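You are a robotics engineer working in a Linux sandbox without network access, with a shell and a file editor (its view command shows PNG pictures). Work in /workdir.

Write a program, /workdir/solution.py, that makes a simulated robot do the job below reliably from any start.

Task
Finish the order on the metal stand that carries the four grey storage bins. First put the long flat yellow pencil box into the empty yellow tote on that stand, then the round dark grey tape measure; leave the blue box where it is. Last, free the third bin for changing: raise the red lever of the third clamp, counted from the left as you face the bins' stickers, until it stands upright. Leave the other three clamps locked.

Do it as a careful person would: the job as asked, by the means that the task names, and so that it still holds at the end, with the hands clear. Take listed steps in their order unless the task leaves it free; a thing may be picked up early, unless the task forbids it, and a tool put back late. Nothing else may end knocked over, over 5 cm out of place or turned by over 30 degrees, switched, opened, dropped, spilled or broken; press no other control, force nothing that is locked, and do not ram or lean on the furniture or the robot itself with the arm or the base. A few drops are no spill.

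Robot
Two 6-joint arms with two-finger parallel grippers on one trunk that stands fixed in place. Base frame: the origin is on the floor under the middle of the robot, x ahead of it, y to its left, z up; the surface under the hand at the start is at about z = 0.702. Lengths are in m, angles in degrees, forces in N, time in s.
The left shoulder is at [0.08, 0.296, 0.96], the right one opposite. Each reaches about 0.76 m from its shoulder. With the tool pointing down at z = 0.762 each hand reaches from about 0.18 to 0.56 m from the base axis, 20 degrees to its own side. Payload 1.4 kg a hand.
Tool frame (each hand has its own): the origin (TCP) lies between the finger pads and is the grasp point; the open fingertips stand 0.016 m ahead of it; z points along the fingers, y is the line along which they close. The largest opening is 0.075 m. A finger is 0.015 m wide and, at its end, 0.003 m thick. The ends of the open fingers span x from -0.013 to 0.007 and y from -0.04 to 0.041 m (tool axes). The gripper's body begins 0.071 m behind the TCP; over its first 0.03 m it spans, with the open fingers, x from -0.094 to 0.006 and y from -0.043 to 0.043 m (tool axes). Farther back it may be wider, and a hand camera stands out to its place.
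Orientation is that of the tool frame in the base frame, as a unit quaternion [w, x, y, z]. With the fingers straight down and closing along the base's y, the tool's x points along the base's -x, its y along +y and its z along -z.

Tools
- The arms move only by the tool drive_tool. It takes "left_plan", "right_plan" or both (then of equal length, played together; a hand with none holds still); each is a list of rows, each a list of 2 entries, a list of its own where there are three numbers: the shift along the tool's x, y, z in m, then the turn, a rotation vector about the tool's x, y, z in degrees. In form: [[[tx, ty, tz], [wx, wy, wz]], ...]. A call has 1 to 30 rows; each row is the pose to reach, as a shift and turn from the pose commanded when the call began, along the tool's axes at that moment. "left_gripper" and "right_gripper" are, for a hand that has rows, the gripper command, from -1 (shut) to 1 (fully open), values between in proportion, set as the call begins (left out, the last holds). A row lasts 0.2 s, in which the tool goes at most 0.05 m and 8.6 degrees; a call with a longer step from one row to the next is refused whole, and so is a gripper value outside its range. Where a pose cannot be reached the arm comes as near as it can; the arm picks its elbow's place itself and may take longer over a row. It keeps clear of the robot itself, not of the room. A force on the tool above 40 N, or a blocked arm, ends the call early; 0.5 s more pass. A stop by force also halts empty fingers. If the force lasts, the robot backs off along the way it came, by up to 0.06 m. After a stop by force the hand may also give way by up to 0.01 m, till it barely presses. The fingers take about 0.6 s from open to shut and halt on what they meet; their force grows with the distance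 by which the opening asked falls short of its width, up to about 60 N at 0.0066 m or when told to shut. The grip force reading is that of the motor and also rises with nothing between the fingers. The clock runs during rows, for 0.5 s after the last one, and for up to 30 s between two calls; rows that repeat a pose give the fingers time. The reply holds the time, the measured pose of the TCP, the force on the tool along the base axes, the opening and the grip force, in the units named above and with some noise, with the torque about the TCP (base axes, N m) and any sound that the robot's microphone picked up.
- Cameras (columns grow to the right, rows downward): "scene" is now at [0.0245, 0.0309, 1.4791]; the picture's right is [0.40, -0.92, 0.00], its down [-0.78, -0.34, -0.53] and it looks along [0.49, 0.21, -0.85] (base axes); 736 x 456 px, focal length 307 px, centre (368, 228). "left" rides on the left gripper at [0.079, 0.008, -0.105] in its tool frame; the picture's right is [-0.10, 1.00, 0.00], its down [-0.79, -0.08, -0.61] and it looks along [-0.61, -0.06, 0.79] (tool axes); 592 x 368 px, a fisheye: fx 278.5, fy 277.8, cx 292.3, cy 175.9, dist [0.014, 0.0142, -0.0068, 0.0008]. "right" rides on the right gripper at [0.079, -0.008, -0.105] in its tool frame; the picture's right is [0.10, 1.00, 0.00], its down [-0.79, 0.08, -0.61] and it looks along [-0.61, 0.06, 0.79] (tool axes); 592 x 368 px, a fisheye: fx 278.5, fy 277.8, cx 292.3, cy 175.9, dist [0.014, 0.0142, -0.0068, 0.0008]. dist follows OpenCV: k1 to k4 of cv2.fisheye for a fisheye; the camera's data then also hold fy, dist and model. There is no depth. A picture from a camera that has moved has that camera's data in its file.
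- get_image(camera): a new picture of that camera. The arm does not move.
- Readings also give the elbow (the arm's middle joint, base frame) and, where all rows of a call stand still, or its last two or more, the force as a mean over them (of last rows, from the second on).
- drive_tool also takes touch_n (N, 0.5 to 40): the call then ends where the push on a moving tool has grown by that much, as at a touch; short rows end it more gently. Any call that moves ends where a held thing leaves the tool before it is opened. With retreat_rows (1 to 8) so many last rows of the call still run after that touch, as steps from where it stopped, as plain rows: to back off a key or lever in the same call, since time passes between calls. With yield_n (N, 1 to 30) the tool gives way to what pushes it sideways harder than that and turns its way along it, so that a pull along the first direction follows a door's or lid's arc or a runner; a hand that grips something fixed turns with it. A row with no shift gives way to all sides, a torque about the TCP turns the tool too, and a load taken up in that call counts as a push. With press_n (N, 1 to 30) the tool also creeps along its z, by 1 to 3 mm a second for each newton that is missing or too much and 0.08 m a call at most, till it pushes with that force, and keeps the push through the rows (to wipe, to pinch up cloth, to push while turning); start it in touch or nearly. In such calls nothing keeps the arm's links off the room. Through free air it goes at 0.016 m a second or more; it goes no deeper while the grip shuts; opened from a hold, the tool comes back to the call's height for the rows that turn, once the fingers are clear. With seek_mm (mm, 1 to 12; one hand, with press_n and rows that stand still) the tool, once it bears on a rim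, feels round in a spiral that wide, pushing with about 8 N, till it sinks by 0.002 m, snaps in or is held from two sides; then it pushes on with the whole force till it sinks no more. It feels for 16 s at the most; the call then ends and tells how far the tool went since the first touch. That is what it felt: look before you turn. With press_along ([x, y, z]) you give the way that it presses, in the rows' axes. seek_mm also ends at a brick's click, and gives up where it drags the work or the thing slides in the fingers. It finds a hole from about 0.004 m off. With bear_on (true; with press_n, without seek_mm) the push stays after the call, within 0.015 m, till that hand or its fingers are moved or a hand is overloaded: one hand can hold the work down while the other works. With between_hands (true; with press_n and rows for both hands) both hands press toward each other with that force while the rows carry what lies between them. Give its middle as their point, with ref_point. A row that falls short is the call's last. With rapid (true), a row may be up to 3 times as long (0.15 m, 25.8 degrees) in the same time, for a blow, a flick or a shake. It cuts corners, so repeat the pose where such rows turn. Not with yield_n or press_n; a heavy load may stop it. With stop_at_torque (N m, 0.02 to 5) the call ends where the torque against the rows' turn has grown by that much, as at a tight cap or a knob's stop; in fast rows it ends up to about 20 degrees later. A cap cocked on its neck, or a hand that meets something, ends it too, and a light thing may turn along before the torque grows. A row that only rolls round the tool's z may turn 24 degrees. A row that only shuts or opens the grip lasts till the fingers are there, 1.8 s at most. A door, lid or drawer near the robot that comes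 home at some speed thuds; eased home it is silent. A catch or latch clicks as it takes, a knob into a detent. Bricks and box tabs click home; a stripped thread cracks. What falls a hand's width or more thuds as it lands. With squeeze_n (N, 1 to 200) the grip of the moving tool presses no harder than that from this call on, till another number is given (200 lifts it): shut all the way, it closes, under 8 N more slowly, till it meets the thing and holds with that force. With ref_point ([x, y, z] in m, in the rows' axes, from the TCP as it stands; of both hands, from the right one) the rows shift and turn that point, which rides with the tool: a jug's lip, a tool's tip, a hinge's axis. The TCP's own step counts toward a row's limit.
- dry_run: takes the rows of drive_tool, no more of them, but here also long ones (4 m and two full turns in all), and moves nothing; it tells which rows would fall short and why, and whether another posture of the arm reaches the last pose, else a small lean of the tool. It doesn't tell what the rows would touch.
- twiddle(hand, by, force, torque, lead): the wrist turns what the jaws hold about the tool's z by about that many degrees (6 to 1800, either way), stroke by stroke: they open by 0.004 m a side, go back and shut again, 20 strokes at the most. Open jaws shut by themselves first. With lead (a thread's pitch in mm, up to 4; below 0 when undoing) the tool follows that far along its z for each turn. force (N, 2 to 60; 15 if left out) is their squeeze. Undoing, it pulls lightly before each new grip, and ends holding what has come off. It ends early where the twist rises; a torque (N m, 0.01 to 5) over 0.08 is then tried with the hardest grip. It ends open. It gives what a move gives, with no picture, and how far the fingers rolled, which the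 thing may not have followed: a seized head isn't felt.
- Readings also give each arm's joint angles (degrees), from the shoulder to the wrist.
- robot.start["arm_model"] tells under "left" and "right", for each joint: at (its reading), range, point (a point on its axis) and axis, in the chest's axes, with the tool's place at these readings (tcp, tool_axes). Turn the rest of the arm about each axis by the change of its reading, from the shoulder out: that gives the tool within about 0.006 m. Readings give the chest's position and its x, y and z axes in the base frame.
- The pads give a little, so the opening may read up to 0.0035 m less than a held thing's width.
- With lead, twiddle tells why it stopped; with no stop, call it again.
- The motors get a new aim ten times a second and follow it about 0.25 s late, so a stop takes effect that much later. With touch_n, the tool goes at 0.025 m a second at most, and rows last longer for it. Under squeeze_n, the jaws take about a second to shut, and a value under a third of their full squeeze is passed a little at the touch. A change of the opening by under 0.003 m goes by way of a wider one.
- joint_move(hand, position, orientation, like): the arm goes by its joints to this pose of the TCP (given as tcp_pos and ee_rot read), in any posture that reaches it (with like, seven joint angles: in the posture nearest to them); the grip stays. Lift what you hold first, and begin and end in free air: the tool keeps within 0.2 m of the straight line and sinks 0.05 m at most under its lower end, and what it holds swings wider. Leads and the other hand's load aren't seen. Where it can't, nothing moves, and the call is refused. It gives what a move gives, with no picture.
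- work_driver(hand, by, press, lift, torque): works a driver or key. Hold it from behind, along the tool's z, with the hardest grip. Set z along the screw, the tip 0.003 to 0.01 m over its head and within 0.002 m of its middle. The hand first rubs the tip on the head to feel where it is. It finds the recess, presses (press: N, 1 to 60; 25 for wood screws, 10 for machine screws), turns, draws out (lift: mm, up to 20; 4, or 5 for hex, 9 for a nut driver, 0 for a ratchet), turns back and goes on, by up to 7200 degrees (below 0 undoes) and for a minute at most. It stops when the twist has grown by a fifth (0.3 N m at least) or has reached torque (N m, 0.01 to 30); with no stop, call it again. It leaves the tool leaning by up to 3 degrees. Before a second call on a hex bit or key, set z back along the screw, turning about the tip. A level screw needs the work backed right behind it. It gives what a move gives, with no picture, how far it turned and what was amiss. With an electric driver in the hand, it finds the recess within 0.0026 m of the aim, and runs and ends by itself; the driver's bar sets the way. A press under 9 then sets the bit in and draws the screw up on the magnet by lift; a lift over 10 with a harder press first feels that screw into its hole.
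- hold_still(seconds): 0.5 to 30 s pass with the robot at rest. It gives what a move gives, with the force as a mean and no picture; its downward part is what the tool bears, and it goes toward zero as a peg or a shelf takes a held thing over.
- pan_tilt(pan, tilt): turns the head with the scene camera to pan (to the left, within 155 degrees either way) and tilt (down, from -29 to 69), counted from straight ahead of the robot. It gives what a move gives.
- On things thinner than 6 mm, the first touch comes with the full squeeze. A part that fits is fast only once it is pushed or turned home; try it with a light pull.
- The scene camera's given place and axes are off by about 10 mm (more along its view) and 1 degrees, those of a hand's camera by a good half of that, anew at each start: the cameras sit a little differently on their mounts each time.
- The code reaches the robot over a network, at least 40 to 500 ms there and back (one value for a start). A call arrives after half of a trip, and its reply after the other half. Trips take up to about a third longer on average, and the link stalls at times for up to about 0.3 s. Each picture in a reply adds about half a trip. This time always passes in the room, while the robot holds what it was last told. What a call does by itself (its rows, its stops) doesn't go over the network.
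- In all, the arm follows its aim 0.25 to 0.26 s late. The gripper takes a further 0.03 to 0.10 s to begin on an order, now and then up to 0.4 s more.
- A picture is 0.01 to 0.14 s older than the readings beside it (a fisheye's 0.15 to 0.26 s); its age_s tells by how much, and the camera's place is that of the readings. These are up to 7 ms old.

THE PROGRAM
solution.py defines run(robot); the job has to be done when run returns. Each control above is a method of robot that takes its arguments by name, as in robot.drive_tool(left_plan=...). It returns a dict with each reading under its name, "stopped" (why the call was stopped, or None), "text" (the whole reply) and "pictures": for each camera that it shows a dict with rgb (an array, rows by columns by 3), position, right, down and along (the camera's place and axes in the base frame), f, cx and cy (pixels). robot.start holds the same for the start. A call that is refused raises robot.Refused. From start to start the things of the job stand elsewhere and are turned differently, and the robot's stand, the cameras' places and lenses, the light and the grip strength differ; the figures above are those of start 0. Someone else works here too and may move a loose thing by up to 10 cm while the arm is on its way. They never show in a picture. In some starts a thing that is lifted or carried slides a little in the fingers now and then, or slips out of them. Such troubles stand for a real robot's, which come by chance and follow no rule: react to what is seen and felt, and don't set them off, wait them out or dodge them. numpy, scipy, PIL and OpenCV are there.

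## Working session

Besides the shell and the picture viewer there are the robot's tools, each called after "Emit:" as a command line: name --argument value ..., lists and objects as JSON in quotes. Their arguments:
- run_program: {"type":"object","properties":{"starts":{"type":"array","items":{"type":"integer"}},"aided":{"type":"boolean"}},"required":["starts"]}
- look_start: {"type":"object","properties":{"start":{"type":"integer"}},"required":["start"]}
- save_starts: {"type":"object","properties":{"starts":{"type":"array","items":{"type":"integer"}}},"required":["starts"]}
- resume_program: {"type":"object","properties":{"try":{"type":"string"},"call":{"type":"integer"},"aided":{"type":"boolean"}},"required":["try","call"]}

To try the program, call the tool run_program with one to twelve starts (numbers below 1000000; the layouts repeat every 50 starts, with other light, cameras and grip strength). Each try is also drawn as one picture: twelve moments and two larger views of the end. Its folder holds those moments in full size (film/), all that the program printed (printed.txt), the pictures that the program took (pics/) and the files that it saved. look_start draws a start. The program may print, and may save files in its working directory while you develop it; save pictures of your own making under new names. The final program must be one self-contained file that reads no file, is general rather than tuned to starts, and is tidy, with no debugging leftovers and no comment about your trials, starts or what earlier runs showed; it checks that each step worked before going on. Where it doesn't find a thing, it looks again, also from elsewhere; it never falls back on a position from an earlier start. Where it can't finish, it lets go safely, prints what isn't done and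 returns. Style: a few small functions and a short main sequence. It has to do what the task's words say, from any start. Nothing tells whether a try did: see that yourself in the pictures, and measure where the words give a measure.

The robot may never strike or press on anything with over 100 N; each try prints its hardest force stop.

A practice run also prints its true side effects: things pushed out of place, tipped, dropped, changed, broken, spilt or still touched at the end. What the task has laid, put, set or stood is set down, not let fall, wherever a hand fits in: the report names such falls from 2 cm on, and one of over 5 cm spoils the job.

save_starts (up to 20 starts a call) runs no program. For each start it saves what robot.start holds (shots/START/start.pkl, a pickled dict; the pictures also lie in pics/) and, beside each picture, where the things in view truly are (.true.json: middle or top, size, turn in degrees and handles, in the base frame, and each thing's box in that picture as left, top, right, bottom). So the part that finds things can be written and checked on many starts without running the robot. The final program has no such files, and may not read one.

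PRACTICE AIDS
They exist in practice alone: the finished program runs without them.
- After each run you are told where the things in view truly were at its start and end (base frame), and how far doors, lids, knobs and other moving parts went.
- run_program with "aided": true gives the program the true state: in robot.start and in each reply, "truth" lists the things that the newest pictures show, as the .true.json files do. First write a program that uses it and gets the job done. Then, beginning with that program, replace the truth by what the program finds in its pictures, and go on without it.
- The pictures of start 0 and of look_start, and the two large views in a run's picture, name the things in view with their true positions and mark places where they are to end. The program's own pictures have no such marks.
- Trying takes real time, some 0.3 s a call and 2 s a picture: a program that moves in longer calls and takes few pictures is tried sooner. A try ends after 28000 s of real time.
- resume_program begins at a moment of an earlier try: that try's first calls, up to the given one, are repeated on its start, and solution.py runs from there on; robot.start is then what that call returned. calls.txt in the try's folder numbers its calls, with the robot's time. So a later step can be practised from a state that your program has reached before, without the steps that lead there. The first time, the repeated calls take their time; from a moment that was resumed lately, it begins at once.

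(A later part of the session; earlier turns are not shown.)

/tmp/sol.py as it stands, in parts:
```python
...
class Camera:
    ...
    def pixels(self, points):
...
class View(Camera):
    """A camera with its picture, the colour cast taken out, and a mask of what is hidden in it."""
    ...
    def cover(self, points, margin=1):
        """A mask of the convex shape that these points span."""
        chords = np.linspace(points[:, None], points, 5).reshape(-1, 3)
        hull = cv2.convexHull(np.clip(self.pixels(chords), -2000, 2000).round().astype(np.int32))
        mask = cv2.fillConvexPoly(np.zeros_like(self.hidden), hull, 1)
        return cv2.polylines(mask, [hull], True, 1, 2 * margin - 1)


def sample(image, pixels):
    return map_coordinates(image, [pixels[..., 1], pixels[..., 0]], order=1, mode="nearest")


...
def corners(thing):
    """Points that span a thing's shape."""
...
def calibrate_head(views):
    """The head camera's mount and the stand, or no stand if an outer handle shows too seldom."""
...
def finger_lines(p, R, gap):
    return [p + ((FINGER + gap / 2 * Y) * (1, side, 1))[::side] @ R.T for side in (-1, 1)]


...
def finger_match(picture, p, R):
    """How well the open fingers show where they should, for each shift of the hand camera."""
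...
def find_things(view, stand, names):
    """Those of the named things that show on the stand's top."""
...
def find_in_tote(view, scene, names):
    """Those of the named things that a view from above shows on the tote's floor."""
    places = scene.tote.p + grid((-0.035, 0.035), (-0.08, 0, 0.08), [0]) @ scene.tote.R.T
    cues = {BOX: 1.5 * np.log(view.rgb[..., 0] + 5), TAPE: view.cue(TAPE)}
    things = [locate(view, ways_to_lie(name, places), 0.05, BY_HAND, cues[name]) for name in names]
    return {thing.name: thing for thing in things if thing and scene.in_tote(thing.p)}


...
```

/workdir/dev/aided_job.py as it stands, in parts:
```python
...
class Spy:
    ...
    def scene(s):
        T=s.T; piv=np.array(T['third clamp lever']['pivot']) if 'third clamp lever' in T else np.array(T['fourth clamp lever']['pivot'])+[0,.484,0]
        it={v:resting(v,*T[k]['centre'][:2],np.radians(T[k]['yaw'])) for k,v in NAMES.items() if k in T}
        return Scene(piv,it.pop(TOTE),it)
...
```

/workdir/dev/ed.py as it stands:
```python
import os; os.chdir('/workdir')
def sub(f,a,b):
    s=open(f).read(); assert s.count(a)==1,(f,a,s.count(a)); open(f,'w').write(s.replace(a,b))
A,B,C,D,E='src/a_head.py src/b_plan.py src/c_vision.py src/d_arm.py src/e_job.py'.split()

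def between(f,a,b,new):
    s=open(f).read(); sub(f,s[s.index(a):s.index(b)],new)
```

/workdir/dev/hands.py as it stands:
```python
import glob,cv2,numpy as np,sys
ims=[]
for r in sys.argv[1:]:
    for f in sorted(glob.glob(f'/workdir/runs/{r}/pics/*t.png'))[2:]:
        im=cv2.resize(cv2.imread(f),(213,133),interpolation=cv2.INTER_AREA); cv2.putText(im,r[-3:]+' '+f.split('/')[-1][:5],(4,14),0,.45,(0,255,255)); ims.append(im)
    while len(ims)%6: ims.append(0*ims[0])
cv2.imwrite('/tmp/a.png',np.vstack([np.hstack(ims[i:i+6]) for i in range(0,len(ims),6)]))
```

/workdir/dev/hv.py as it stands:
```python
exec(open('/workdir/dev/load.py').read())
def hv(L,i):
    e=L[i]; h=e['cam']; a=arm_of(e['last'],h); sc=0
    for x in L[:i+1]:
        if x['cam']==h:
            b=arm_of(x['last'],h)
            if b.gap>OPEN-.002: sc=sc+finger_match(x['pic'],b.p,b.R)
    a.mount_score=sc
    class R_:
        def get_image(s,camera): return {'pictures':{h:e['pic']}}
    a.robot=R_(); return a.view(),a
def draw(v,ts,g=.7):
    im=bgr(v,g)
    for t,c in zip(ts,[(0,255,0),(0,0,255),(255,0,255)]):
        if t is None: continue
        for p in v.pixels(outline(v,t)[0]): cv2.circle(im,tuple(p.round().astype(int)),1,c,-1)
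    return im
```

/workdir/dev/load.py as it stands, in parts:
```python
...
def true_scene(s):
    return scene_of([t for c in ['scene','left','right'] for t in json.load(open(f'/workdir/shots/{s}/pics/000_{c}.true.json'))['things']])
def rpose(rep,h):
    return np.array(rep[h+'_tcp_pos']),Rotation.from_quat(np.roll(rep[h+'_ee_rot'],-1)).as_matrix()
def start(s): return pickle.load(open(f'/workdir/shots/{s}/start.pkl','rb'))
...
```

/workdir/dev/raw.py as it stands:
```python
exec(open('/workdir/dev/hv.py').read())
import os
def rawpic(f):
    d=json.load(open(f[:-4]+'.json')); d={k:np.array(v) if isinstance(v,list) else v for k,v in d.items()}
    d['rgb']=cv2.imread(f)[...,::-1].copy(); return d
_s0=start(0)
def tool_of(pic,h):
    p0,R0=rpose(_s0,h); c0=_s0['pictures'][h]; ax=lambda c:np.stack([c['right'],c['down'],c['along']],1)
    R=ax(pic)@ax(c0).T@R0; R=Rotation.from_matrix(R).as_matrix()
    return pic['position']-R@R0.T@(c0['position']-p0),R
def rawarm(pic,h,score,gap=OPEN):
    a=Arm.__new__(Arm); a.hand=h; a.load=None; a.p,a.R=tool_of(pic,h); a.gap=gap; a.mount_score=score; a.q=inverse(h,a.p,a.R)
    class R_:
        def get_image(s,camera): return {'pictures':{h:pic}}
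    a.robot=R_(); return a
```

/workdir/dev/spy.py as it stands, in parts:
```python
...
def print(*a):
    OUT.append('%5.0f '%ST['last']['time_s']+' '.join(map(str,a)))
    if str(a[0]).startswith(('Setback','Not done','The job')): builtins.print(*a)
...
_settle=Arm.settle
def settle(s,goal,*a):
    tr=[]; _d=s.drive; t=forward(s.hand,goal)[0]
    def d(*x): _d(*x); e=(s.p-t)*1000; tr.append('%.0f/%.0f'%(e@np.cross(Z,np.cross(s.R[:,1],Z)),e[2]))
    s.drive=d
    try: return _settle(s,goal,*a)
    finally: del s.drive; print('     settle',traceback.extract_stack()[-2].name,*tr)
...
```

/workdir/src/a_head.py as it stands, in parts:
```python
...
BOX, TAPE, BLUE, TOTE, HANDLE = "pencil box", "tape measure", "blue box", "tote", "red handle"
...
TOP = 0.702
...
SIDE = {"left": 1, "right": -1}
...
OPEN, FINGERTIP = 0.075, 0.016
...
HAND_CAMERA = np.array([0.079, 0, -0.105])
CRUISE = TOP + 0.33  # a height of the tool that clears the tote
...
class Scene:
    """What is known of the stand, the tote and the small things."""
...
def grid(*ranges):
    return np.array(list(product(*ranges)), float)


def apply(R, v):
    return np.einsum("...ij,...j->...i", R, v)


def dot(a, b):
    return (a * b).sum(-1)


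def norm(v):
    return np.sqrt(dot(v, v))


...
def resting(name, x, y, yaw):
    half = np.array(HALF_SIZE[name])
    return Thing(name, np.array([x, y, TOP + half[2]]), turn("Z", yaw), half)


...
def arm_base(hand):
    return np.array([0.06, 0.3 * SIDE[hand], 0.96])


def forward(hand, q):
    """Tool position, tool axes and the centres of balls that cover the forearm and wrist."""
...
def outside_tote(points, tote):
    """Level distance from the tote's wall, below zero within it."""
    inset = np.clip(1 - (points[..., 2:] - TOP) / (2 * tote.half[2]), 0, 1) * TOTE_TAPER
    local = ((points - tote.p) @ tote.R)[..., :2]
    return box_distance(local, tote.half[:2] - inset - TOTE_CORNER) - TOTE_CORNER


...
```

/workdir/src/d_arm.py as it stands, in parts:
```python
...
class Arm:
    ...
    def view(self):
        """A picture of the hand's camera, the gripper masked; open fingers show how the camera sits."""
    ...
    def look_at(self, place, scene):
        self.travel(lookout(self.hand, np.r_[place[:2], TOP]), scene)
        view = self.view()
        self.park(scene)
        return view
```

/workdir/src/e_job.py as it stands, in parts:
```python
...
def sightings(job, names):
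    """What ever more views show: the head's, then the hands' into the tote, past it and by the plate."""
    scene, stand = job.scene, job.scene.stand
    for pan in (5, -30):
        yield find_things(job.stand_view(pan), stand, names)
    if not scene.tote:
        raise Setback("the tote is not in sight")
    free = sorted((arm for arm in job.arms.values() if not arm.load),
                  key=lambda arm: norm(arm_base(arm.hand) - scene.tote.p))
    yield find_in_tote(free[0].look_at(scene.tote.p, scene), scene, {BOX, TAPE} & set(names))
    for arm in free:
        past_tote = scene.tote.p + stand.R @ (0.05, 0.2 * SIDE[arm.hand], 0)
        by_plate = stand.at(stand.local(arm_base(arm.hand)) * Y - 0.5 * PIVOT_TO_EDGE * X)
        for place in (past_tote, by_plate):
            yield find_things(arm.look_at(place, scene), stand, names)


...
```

View /workdir/runs/090_start510/film.png

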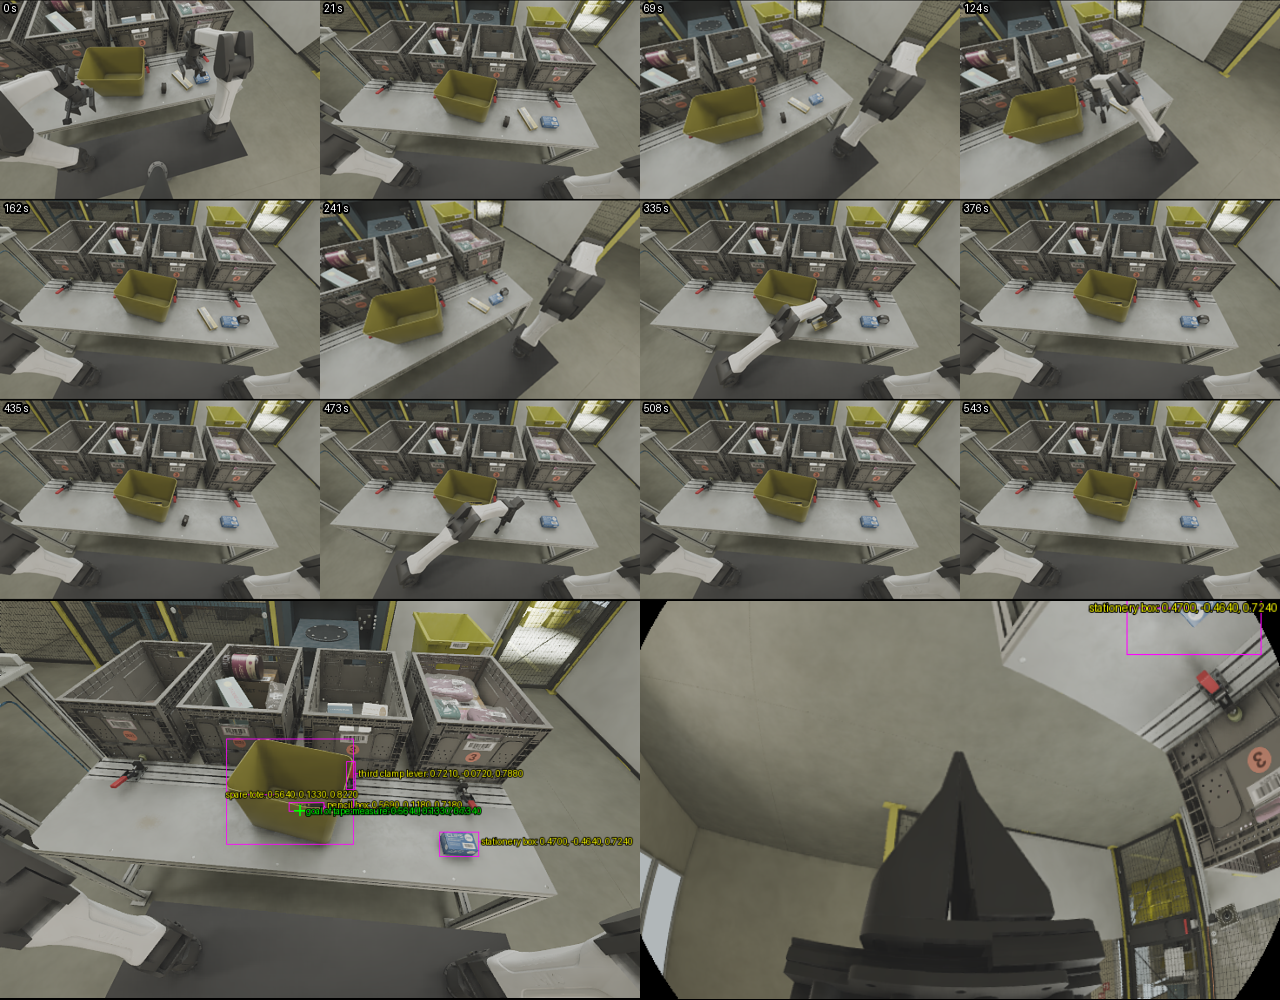

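View /workdir/runs/090_start520/film.png

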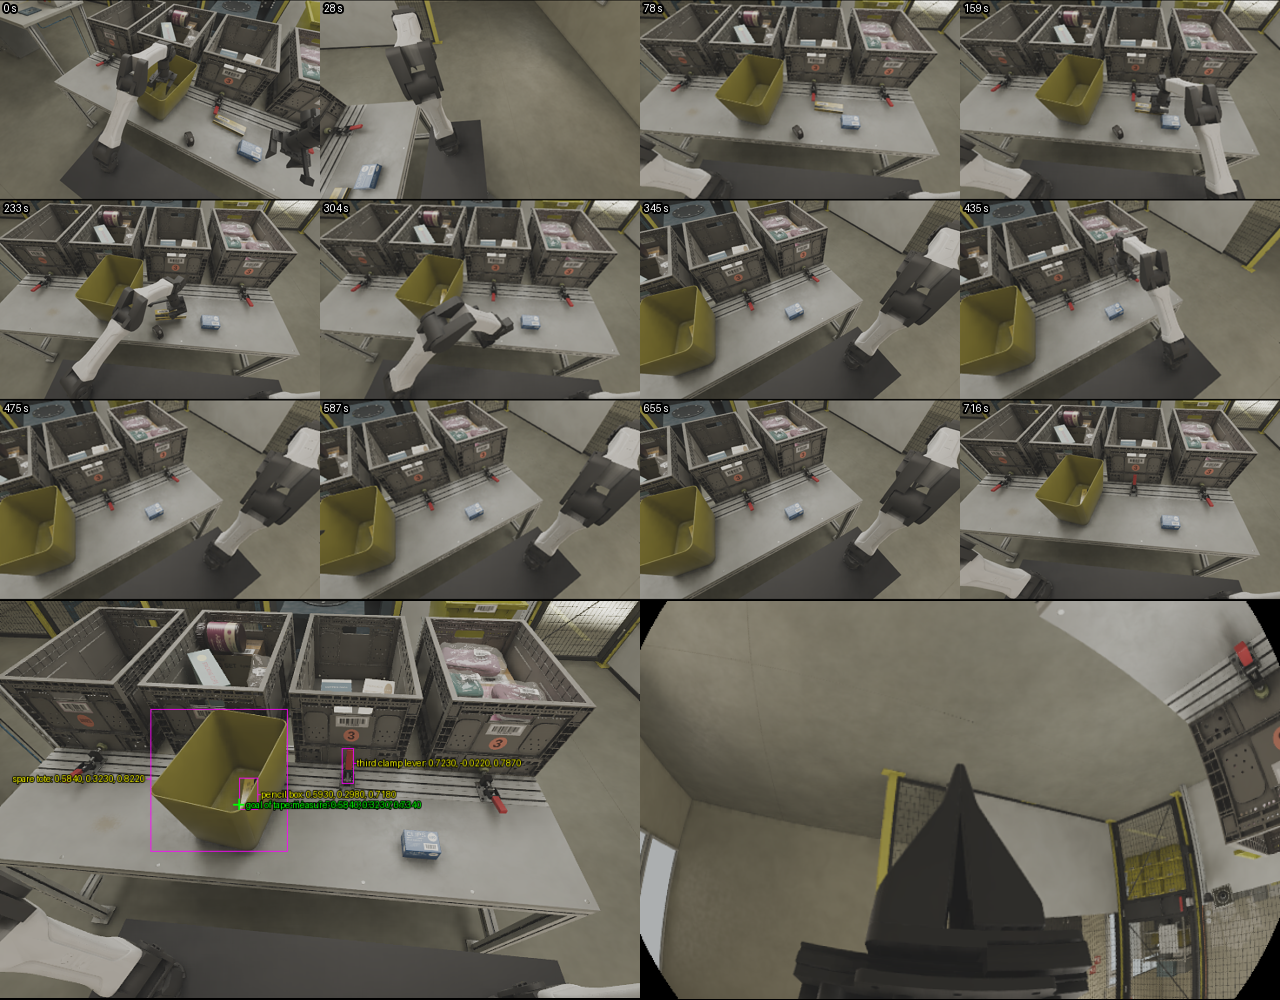

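```bash
cd /workdir && python dev/hands.py 090_start510 090_start520
```

```text
(no output)
```

View /tmp/a.png

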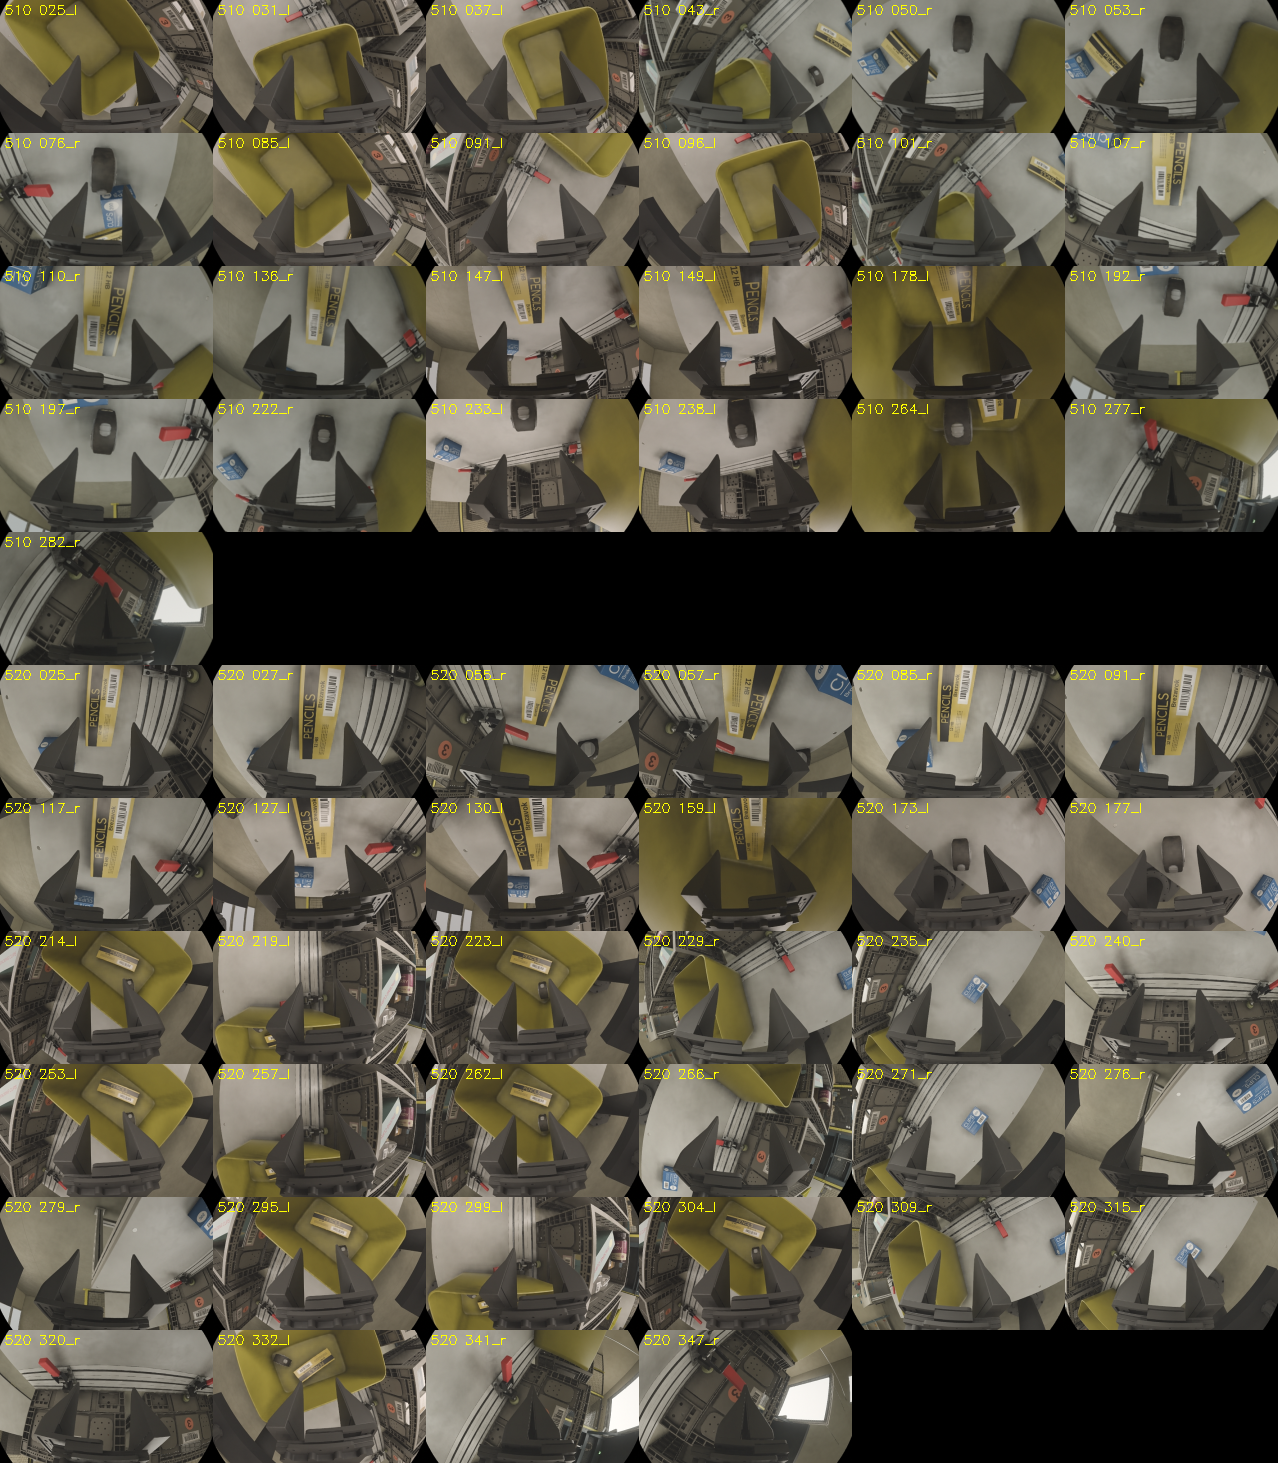

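```bash
cd /workdir && awk 'NR>1{d=$2-p; if($1>145 && $1<200) printf "%s:%.1f%s ", $1, d, ($4=="drive_tool"?"":substr($4,1,1))} {p=$2}' runs/090_start520/calls.txt; echo; cat > dev/t48.py <<'E'
exec(open('/workdir/dev/raw.py').read())
import sys,glob
d='runs/090_start520/pics/'
fs=sorted(glob.glob(d+'*_scene.png'))
m,stand=calibrate_head([View(rawpic(f)) for f in fs[1:7]])
ts=find_things(View(rawpic(fs[7]),m),stand,[TOTE,BLUE,BOX,TAPE])
sc=Scene(stand,ts.pop(TOTE),ts)
S={}
for h in SIDE:
    pic=rawpic(d+f'000_{h}.png'); S[h]=finger_match(pic,*tool_of(pic,h))
show=lambda ts:[f'{n[:4]} {t.p} {np.degrees(t.yaw):.0f}{"*"*int(t.tipped)} ({t.share:.2f})' for n,t in ts.items()]
for f in sorted(glob.glob(d+'*t.png')):
    n=int(f.split('/')[-1][:3]); h=f.split('_')[-1][:-4]
    if not 200<n<335: continue
    a=rawarm(rawpic(f),h,S[h]); v=a.view()
    print(n,h,np.degrees(a.q).round(),'IN',*show(find_in_tote(v,sc,[TAPE])),'ON',*show(find_things(v,stand,[TOTE,BLUE,TAPE])))
E
python dev/t48.py
```

```text
146:1.9 147:4.6 148:4.2 149:0.3g 150:3.1 151:1.1 152:0.4g 153:1.6 154:1.1 155:1.0 156:1.1 157:1.1 158:1.1 159:2.1 160:2.8 161:2.6 162:1.4p 163:0.4g 164:5.6 165:1.4p 166:0.4g 167:3.4 168:1.9 169:1.7 170:1.1 171:1.1 172:1.1 173:1.1 174:1.1 175:2.6 176:1.1 177:3.9 178:5.0 179:1.2j 180:1.4p 181:0.3g 182:1.8p 183:0.4g 184:2.3p 185:0.3g 186:5.1 187:0.4g 188:4.6 189:1.1j 190:9.1 191:0.4g 192:6.0 193:1.1j 194:4.8 195:0.4g 196:4.4 197:1.1j 198:5.0 199:4.1 
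214 left [  22.   38.   50.   79.  -24. -100.] IN tape [0.502 0.404 0.747] -59 (0.53) ON tote [0.588 0.325 0.822] 78 (0.53) tape [0.61  0.628 0.736] -66 (0.43)
219 left [ 11.  55.  30.  61.  24. 100.] IN tape [0.662 0.394 0.723] 81 (0.46) ON tape [0.293 0.785 0.736] 63 (0.47)
223 left [  20.   24.   73.   69.  -24. -100.] IN tape [0.508 0.407 0.722] -55 (0.82) ON tote [0.601 0.33  0.822] 78 (0.50)
229 right [  46.   55.   32.   60.  -25. -100.] IN ON tote [0.581 0.3   0.822] -103 (0.35) blue [ 0.457 -0.259  0.725] -91 (0.62) tape [ 0.584 -0.365  0.736] -7 (0.50)
235 right [  20.   25.   72.   70.  -24. -100.] IN ON blue [ 0.458 -0.257  0.725] 89 (0.87)
240 right [-7. 64. 40. 62.  0. -1.] IN ON tape [ 0.496 -0.101  0.736] 64 (0.47)
253 left [  22.   40.   46.   80.  -25. -100.] IN tape [0.518 0.415 0.723] -59 (0.43) ON tote [0.605 0.333 0.822] -104 (0.43)
257 left [ 11.  55.  30.  62.  25. 100.] IN ON
262 left [  20.   25.   72.   70.  -24. -100.] IN tape [0.507 0.407 0.722] -55 (0.80) ON tote [0.601 0.33  0.822] 78 (0.50)
266 right [ 26.  53.  34.  59.  25. 100.] IN ON tote [0.572 0.315 0.822] 76 (0.40) tape [ 0.31  -0.361  0.736] -62 (0.48)
271 right [  20.   24.   72.   70.  -24. -100.] IN ON blue [ 0.458 -0.257  0.725] 89 (0.89)
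276 right [-14.   5. 135.  31. -10.  48.] IN ON blue [ 0.457 -0.25   0.724] -91 (0.48) tape [ 0.478 -0.141  0.736] 7 (0.44)
279 right [-21.  10. 143.  19. -12.  57.] IN ON tape [ 0.376 -0.278  0.735] -2 (0.43)
295 left [  22.   39.   47.   80.  -24. -100.] IN tape [0.518 0.415 0.723] -59 (0.42) ON tote [0.604 0.333 0.822] -104 (0.43)
299 left [11. 56. 30. 61. 24. 99.] IN ON
304 left [ 20.  25.  72.  70. -24. -99.] IN tape [0.507 0.407 0.722] -55 (0.82) ON tote [0.601 0.33  0.822] -103 (0.50)
309 right [  46.   53.   34.   59.  -25. -100.] IN ON tote [0.58  0.299 0.822] -103 (0.35) blue [ 0.457 -0.259  0.725] -91 (0.62) tape [ 0.587 -0.364  0.736] -6 (0.51)
315 right [  20.   24.   73.   69.  -24. -100.] IN ON blue [ 0.459 -0.257  0.725] 88 (0.73) tape [ 0.415 -0.218  0.736] -57 (0.45)
320 right [-7. 54. 59. 45.  1. -1.] IN ON tape [ 0.511 -0.118  0.736] 64 (0.45)
332 left [-18.  40.  47.  80.  25.  99.] IN tape [0.485 0.392 0.742] -55 (0.80) ON tote [0.578 0.324 0.822] 79 (0.52) tape [0.59  0.032 0.735] 69 (0.43)
```

```bash
cd /workdir && cat > solution.py <<'E'
def run(robot):
    print('\n'.join(l for l in robot.start['text'].split('\n') if not l.startswith('right_')))
E
for n in tape penc; do echo $n; cat runs/0[3-9]*/out.txt | grep -E " [lr] $n 0\.[0-9]+ d\[" | awk '{print $5}' | sort -n | awk '{a[NR]=$1} END{print NR; for(i=1;i<=25;i++) printf "%s ",a[i]; print "... med",a[int(NR/2)]}'; done; ls runs/*/log.pkl | wc -l
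```

```text
tape
98
0.43 0.45 0.49 0.49 0.51 0.51 0.52 0.52 0.53 0.54 0.56 0.57 0.59 0.60 0.61 0.61 0.62 0.62 0.63 0.64 0.65 0.66 0.66 0.66 0.66 ... med 0.75
penc
68
0.64 0.64 0.65 0.65 0.65 0.65 0.65 0.66 0.66 0.66 0.67 0.67 0.68 0.68 0.68 0.68 0.68 0.68 0.68 0.68 0.69 0.69 0.69 0.70 0.70 ... med 0.72
129
```

Emit:
resume_program --try "090_start520" --call 175

```text
start 520: the program ran to its end; ended at 327 s after 0 calls; force stops 0; side effects: none; picture: runs/091_start520/film.png
truly, at the start (base frame, m): pencil box middle [0.582, -0.12, 0.714], turned 86.0 degrees; spare tote middle [0.584, 0.323, 0.822], turned 80.0 degrees; tape measure middle [0.38, 0.057, 0.735], turned -139.0 degrees; third clamp lever middle [0.64, -0.022, 0.743], turned to -0.0 degrees (shut 0.0, open 100.0); stationery box middle [0.47, -0.246, 0.724], turned -90.0 degrees; fourth clamp lever middle [0.64, -0.506, 0.743], turned to -0.0 degrees (shut 0.0, open 100.0); fourth clamp plunger middle [0.747, -0.506, 0.73], slid to 0.0004 (shut -0.001, open 0.024); third clamp plunger middle [0.747, -0.022, 0.73], slid to 0.0004 (shut -0.001, open 0.024)
truly, at the end (base frame, m): pencil box middle [0.593, 0.298, 0.718], turned -173.0 degrees; spare tote middle [0.584, 0.323, 0.822], turned 80.0 degrees; third clamp lever middle [0.64, -0.022, 0.743], turned to -0.0 degrees (shut 0.0, open 100.0)
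truly, parts that move: third clamp lever turns from 0 (shut) to 100 (open) degrees: -0 at the start, -0 to -0 on the way, -0 at the end; fourth clamp lever turns from 0 (shut) to 100 (open) degrees: -0 at the start, -0 to -0 on the way, -0 at the end; fourth clamp plunger slides from -1 (shut) to 24 (open) mm: 0.4 at the start, 0.4 to 0.4 on the way, 0.4 at the end; third clamp plunger slides from -1 (shut) to 24 (open) mm: 0.4 at the start, 0.4 to 0.4 on the way, 0.4 at the end; third clamp tip slides from 0 (shut) to 5 (open) mm: 2 at the start, 2 to 2 on the way, 2 at the end; fourth clamp tip slides from 0 (shut) to 5 (open) mm: 2 at the start, 2 to 2 on the way, 2 at the end
time_s: 327.2
left_tcp_pos: [0.4863, 0.3845, 0.7879]
left_ee_rot: [-0.23, 0.459, 0.85, 0.121]
left_ft_force: [-0.2, -0.5, 0.6]
left_mean force: [0.58, -0.18, 0.12]
left_moment: [-0.02, -0.02, -0.01]
left_finger_gap: 0.0476
left_grip_force: 0.0
left_joint angles: [1.9, 72.7, 0.0, 44.5, 81.5, 114.0, -50.8]
left_elbow: [0.3303, 0.2919, 1.0399]
left hand out of reach, approached as far as the arm can: row 1 (row 1: the arm can't take that pose from this posture; short by 0.0 m and 3.0 degrees)
left joints allow a turn about the tool's z of: [60.0, -30.0]
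chest position: [0.0, 0.0001, 0.96]
chest axes: [[1.0, 0.0, 0.0], [0.0, 1.0, 0.0], [0.0, 0.0, 1.0]]
head pan, tilt: [4.8, 52.0]
```

```bash
cd /workdir && cat src/[a-e]_*.py > solution.py; grep -h -o "out of reach[^']*'\?[^']*" runs/*/out.txt runs/*/printed.txt | cut -c1-200 | sort | uniq -c | sort -rn | head -12; grep -l "fell short" runs/0[5-9]*/printed.txt; echo; grep -E " [lr] tape 0\.[45][0-9] d\[" runs/0[3-9]*/out.txt | cut -c1-130; cat runs/0[6-9]*/printed.txt | grep Setback | sort | uniq -c | sort -rn
```

```text
      1 out of reach, approached as far as the arm can: row 2 (row 2: joint 6 at its end (1 is at the shoulder); short by 0.005 m and 1.0 degrees)']
      1 out of reach, approached as far as the arm can: row 1 (row 1: the arm can't take that pose from this posture; short by 0.0 m and 3.0 degrees)
runs/064_start280/printed.txt
runs/090_start520/printed.txt

runs/030_start84/out.txt:  303   #11 r tape 0.53 d[-3. -5. -8.] -26* true [0.413, -0.395, 0.738] 81.0 39
runs/030_start84/out.txt:  336   #17 r tape 0.45 d[ -4. -19. -22.] -55 true [0.413, -0.395, 0.738] 81.0 39
runs/030_start84/out.txt:  468   #33 l tape 0.51 d[  2. -11.  -4.] -1 true [0.544, -0.001, 0.739] -91.0 1
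runs/037_start102/out.txt:   34   #7 r tape 0.56 d[-3. -1. -6.] -1 true [0.495, -0.181, 0.735] 75.0 1
runs/037_start102/out.txt:   38   #8 r tape 0.57 d[-2. -3. -7.] -1 true [0.495, -0.181, 0.735] 75.0 1
runs/037_start102/out.txt:  199   #26 r tape 0.59 d[-3.  2. -3.] 2 true [0.442, -0.317, 0.735] 79.0 1
runs/056_start244/out.txt:  115   #15 r tape 0.54 d[-251. -214.    0.] -48 true [0.3, -0.245, 0.735] 76.0 1
runs/065_start280/out.txt:  298   #8 l tape 0.51 d[  1.  -3. -13.] 0 true [0.553, 0.195, 0.739] -109.0 1
runs/065_start280/out.txt:  325   #10 l tape 0.49 d[-76. 292.  -4.] 54 true [0.553, 0.195, 0.739] -109.0 1
runs/065_start280/out.txt:  344   #11 r tape 0.49 d[  15. -612.   -3.] -82 true [0.553, 0.195, 0.739] -109.0 1
runs/071_start381/out.txt:  168   #26 l tape 0.52 d[  2. -15.   1.] -3 true [0.462, 0.084, 0.739] -101.0 1
runs/076_start402/out.txt:  473   #26 r tape 0.43 d[-12.  -3.  -0.] -1* true [0.422, -0.117, 0.718] 18.0 90
runs/083_start476/out.txt:  273   #31 l tape 0.52 d[-0. -3.  1.] 5 true [0.617, 0.027, 0.739] -60.0 1
     15 Setback: the pencil box slipped out of the fingers
     14 Setback: neither hand gets at the tape measure
     10 Setback: the tape measure slipped out of the fingers
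      7 Setback: the tape measure does not show where it was set down
      6 Setback: the tape measure does not lie as it was seen
      6 Setback: stopped in row 1 (right hand): the force on the tool passed its limit at 40 N (the readings are from after the stop); the commanded pose is now the measured one
      3 Setback: the fingers did not get round the pencil box
      1 Setback: the tote is not where it was seen
      1 Setback: the left arm fell short
      1 Setback: the fingers did not get round the tape measure
      1 Setback: stopped in row 6 (right hand): the force on the tool passed its limit at 40 N (the readings are from after the stop); the commanded pose is now the measured one
      1 Setback: stopped in row 5 (right hand): the force on the tool passed its limit at 40 N (the readings are from after the stop); the commanded pose is now the measured one
      1 Setback: stopped in row 4 (right hand): the force on the tool passed its limit at 40 N (the readings are from after the stop); the commanded pose is now the measured one
      1 Setback: something is in the way of the tape measure
      1 Setback: no good grip on the tape measure
      1 Setback RESULT True
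      1 Setback RESULT False
      1 <run_path>.Setback: stopped in row 5 (right hand): the force on the tool passed its limit at 40 N (the readings are from after the stop); the commanded pose is now the measured one
      1     raise Setback(reply["stopped"] or f"the {self.hand} arm fell short")
```

```bash
cd /workdir && cat > dev/t49.py <<'E'
exec(open('/workdir/dev/raw.py').read())
def look(hand,place,up,rolls=(-100,-50,0,50,100)):
    way = place - arm_base(hand)
    q = np.radians(grid((-20, -10, 0, 10, 20), range(-20, 56, 5), range(32, 120, 5), (60, 70, 80),(-25, 0, 25), rolls))
    q[:, 0] += np.arctan2(way[1], way[0])
    p, R, _ = forward(hand, q)
    sight = place - p - apply(R, HAND_CAMERA)
    off_centre = (dot(sight, R[..., 0]) / norm(sight) + up) ** 2 + (dot(sight, R[..., 1]) / norm(sight)) ** 4
    return q[(off_centre + 30 * (p[:, 2] - CRUISE) ** 2 + 10 * norm(sight[:, :2]) ** 2).argmin()]
def view_at(h,q):
    p0,R0=rpose(_s0,h); c=dict(_s0['pictures'][h]); p,R,_=forward(h,q); T=R@R0.T
    c['position']=p+T@(c['position']-p0)
    for k in('right','down','along'): c[k]=T@c[k]
    v=View(c)
    palm = p + grid((-0.09, 0.007), (-0.062, 0.062), (-0.09, -0.06)) @ R.T
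    for part in (palm, *finger_lines(p, R, OPEN)): v.hidden |= v.cover(part, 4)
    return v
def vis(v,tote):
    out=[]
    for x,y in grid(np.linspace(-.075,.075,5),np.linspace(-.125,.125,7)):
        pts=corners(resting(TAPE,*(tote.p+tote.R@(x,y,0))[:2],tote.yaw+.8))
        rim=pts+(v.place-pts)*((TOP+.24-pts[:,2])/(v.place[2]-pts[:,2]))[:,None]
        out.append(((sample(v.hidden,v.pixels(pts))==0)&(outside_tote(rim,tote)<0)).mean())
    return np.array(out)
res={}
for k in range(0,50,2):
    t=true_scene(k).tote
    if not t: continue
    h=min(SIDE,key=lambda h:norm(arm_base(h)-t.p)); c=np.r_[t.p[:2],TOP]; e=t.R[:,1]*.08
    w=c-arm_base(h); side=np.cross(Z,w); side*=.07/norm(side)
    S={'now':[look(h,c,.4)],'up.25':[look(h,c,.25)],'rolls.4':[look(h,c,.4,(-100,)),look(h,c,.4,(100,))],'rolls.3':[look(h,c,.3,(-100,)),look(h,c,.3,(100,))],
       'ends.4':[look(h,c+e,.4),look(h,c-e,.4)],'ends.3':[look(h,c+e,.3),look(h,c-e,.3)]}
    S['mid+ends.4']=S['now']+S['ends.4']; S['now+rolls']=S['now']+S['rolls.4']; S['3rolls']=S['rolls.4']+[look(h,c,.4,(0,))]
    for n,qs in S.items(): res.setdefault(n,[]).append(np.max([vis(view_at(h,q),t) for q in qs],0))
for n,r in res.items(): r=np.array(r); print(n,'whole %.2f  >=.7 %.2f  <.4 %.3f'%((r>.95).mean(),(r>=.7).mean(),(r<.4).mean()))
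E
python dev/t49.py
```

```text
now whole 0.82  >=.7 0.91  <.4 0.023
up.25 whole 0.82  >=.7 0.92  <.4 0.019
rolls.4 whole 0.95  >=.7 0.99  <.4 0.000
rolls.3 whole 0.96  >=.7 0.99  <.4 0.000
ends.4 whole 0.93  >=.7 0.98  <.4 0.006
ends.3 whole 0.95  >=.7 0.99  <.4 0.000
mid+ends.4 whole 0.98  >=.7 1.00  <.4 0.000
now+rolls whole 0.95  >=.7 0.99  <.4 0.000
3rolls whole 0.97  >=.7 1.00  <.4 0.000
```

View /tmp/a.png

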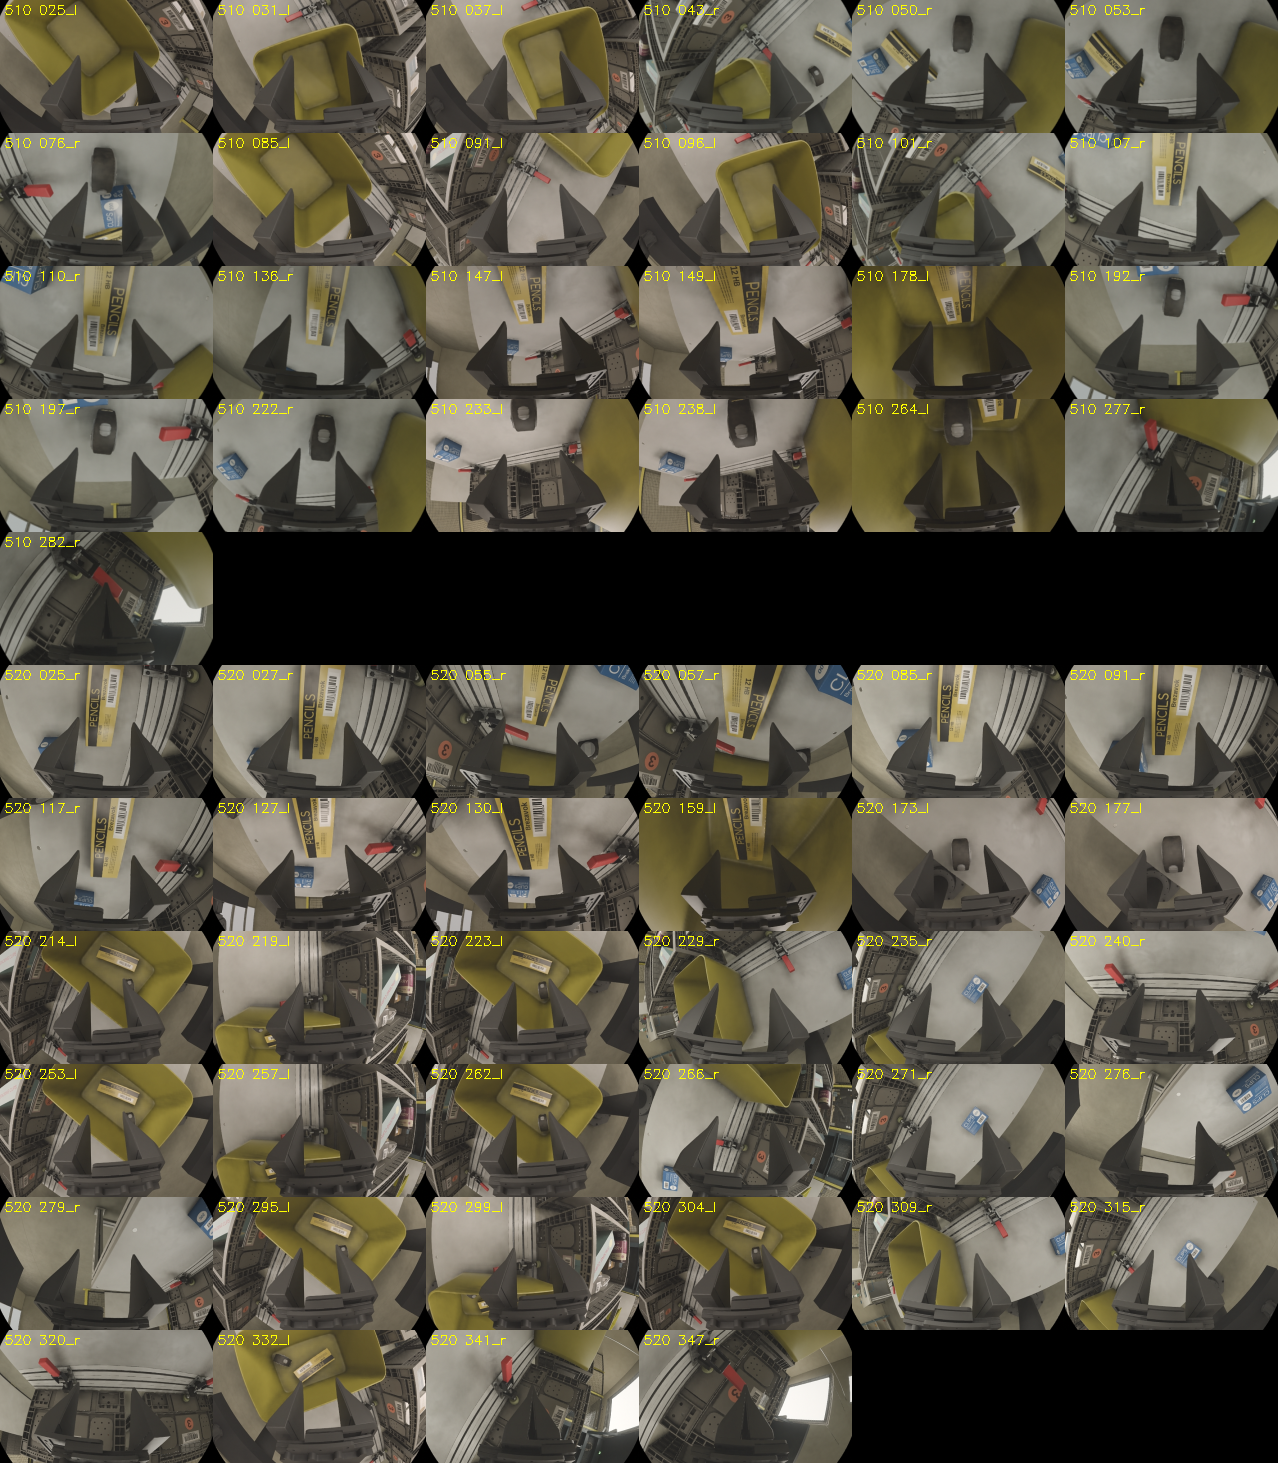

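```bash
cd /workdir && sed -i "s/if not hi or len(fs)<8:/if not hi or len(fs)<8 or not all(os.path.exists(d+f'000_{h}.png') for h in SIDE):/" dev/t50.py && rm /tmp/a.png && python dev/t50.py 2>&1 | tail -5
```

```text
15
```

View /tmp/a.png

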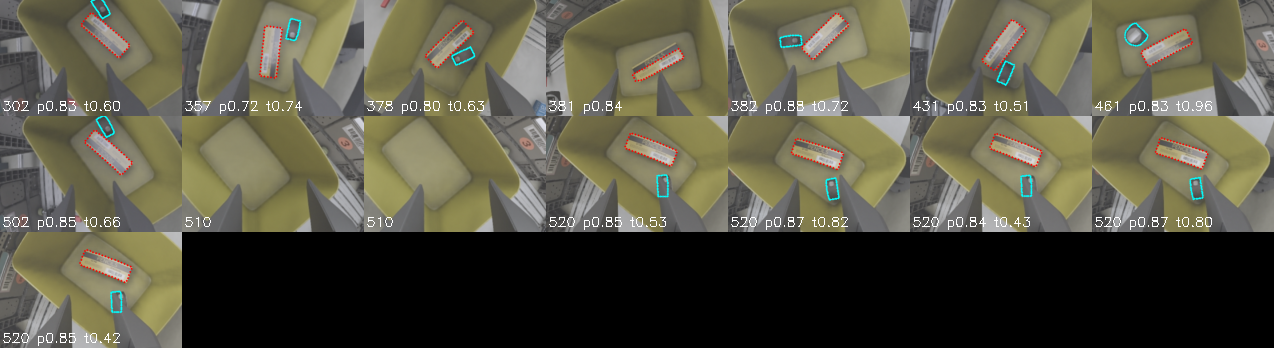

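```bash
cd /workdir && python - <<'E'
exec(open('/workdir/dev/ed.py').read())
sub(E,'''    yield find_in_tote(free[0].look_at(scene.tote.p, scene), scene, {BOX, TAPE} & set(names))
''','''    for along in (0, 0.08, -0.08):
        view = free[0].look_at(scene.tote.p + along * scene.tote.R @ Y, scene)
        yield find_in_tote(view, scene, {BOX, TAPE} & set(names))
''')
E
cat src/[a-e]_*.py dev/spy.py > solution.py; sed -i 's/^def settle(s,goal,\*a):/def settle(s,goal,*a,**k):/; s/return _settle(s,goal,\*a)/return _settle(s,goal,*a,**k)/' solution.py dev/spy.py
```

```text
(no output)
```

Emit:
resume_program --try "090_start520" --call 179 --aided true

```text
start 520: the program ran to its end; ended at 448 s after 52 calls; force stops 0; side effects: none; picture: runs/092_start520/film.png
truly, at the start (base frame, m): pencil box middle [0.582, -0.12, 0.714], turned 86.0 degrees; spare tote middle [0.584, 0.323, 0.822], turned 80.0 degrees; tape measure middle [0.38, 0.057, 0.735], turned -139.0 degrees; third clamp lever middle [0.64, -0.022, 0.743], turned to -0.0 degrees (shut 0.0, open 100.0); stationery box middle [0.47, -0.246, 0.724], turned -90.0 degrees; fourth clamp lever middle [0.64, -0.506, 0.743], turned to -0.0 degrees (shut 0.0, open 100.0); fourth clamp plunger middle [0.747, -0.506, 0.73], slid to 0.0004 (shut -0.001, open 0.024); third clamp plunger middle [0.747, -0.022, 0.73], slid to 0.0004 (shut -0.001, open 0.024)
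truly, at the end (base frame, m): pencil box middle [0.593, 0.298, 0.718], turned -173.0 degrees; spare tote middle [0.584, 0.323, 0.822], turned 80.0 degrees; tape measure middle [0.485, 0.385, 0.739], turned -53.0 degrees; third clamp lever middle [0.723, -0.022, 0.787], turned to 99.3 degrees (shut 0.0, open 100.0)
truly, parts that move: third clamp lever turns from 0 (shut) to 100 (open) degrees: -0 at the start, -0 to 99.3 on the way, 99.3 at the end; fourth clamp lever turns from 0 (shut) to 100 (open) degrees: -0 at the start, -0 to -0 on the way, -0 at the end; fourth clamp plunger slides from -1 (shut) to 24 (open) mm: 0.4 at the start, 0.4 to 0.4 on the way, 0.4 at the end; third clamp plunger slides from -1 (shut) to 24 (open) mm: 0.4 at the start, 0.4 to 21.8 on the way, 21.8 at the end; second clamp lever turns from 0 (shut) to 100 (open) degrees: -0 at the start, -0 to -0 on the way, -0 at the end; second clamp plunger slides from -1 (shut) to 24 (open) mm: 0.4 at the start, 0.4 to 0.4 on the way, 0.4 at the end; second clamp tip slides from 0 (shut) to 5 (open) mm: 2 at the start, 2 to 2 on the way, 2 at the end; third clamp tip slides from 0 (shut) to 5 (open) mm: 2 at the start, -0 to 2 on the way, -0 at the end
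The job is done.
```

```bash
cd /workdir && cat src/[a-e]_*.py > solution.py; cat $(ls -d runs/*_start520 | tail -1)/out.txt
```

```text
  343      anchor [-0. -0. -1.] [-0.  1. -2.]
  345      anchor [-1.  1. -0.] [-1.  1. -0.]
  360 CAL 6 [0.6 0.7 0. ] -0.01
  363   #6 s penc 0.08 NONE
  366   #7 s penc 0.23 NONE
  378      anchor [ 5. -0. -3.] [ 2.  1. -2.]
  378   #8 l penc 0.85 d[16. 16. -5.] -3 true [0.593, 0.298, 0.718] -173.0 0
  378   #8 l tape 0.54 d[ 29.  28. -16.] -6 true [0.485, 0.385, 0.739] -53.0 1
  393      anchor [ 4. -1. -1.] [ 2. -0. -2.]
  393   #9 l penc 0.86 d[15. 15. -6.] -2 true [0.593, 0.298, 0.718] -173.0 0
  393   #9 l tape 0.62 d[16. 19.  3.] -6 true [0.485, 0.385, 0.739] -53.0 1
  414   gap 0.0 grip 45.5 z 1.045 lag [ 0.  0. -1.]
  420   #14 r red  0.96 at [ 0.628 -0.014  0.737] -5 up 0.23
  420   HANDLE [-3.  1. -3.] 0 true -0.0
  425      settle raise_lever -1/0 -0/-1
  430   HEAVE r [ 13.  77.  66. -22.  48.  51.] [-87.  15.  99.] [ 11.  75.  60. -22.  62.  56.] 99.3
  435   HEAVE r [ 12.  77.  59. -22.  51.  56.] [ 1.  5. 81.] [ 13.  80.  53. -31.  37.  52.] 99.3
  438   #17 r red  0.80 at [ 0.749 -0.016  0.791] 175 up 0.92
  438   HANDLE [ 28. -35.  40.] 101 true 99.3
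  447      anchor [ 2. -1. -2.] [ 2. -1. -2.]
  447 The job is done.
```

```bash
cd /workdir && cat src/[a-e]_*.py | diff - solution.py && cp solution.py dev/solution_093.py && echo clean
```

```text
clean
```

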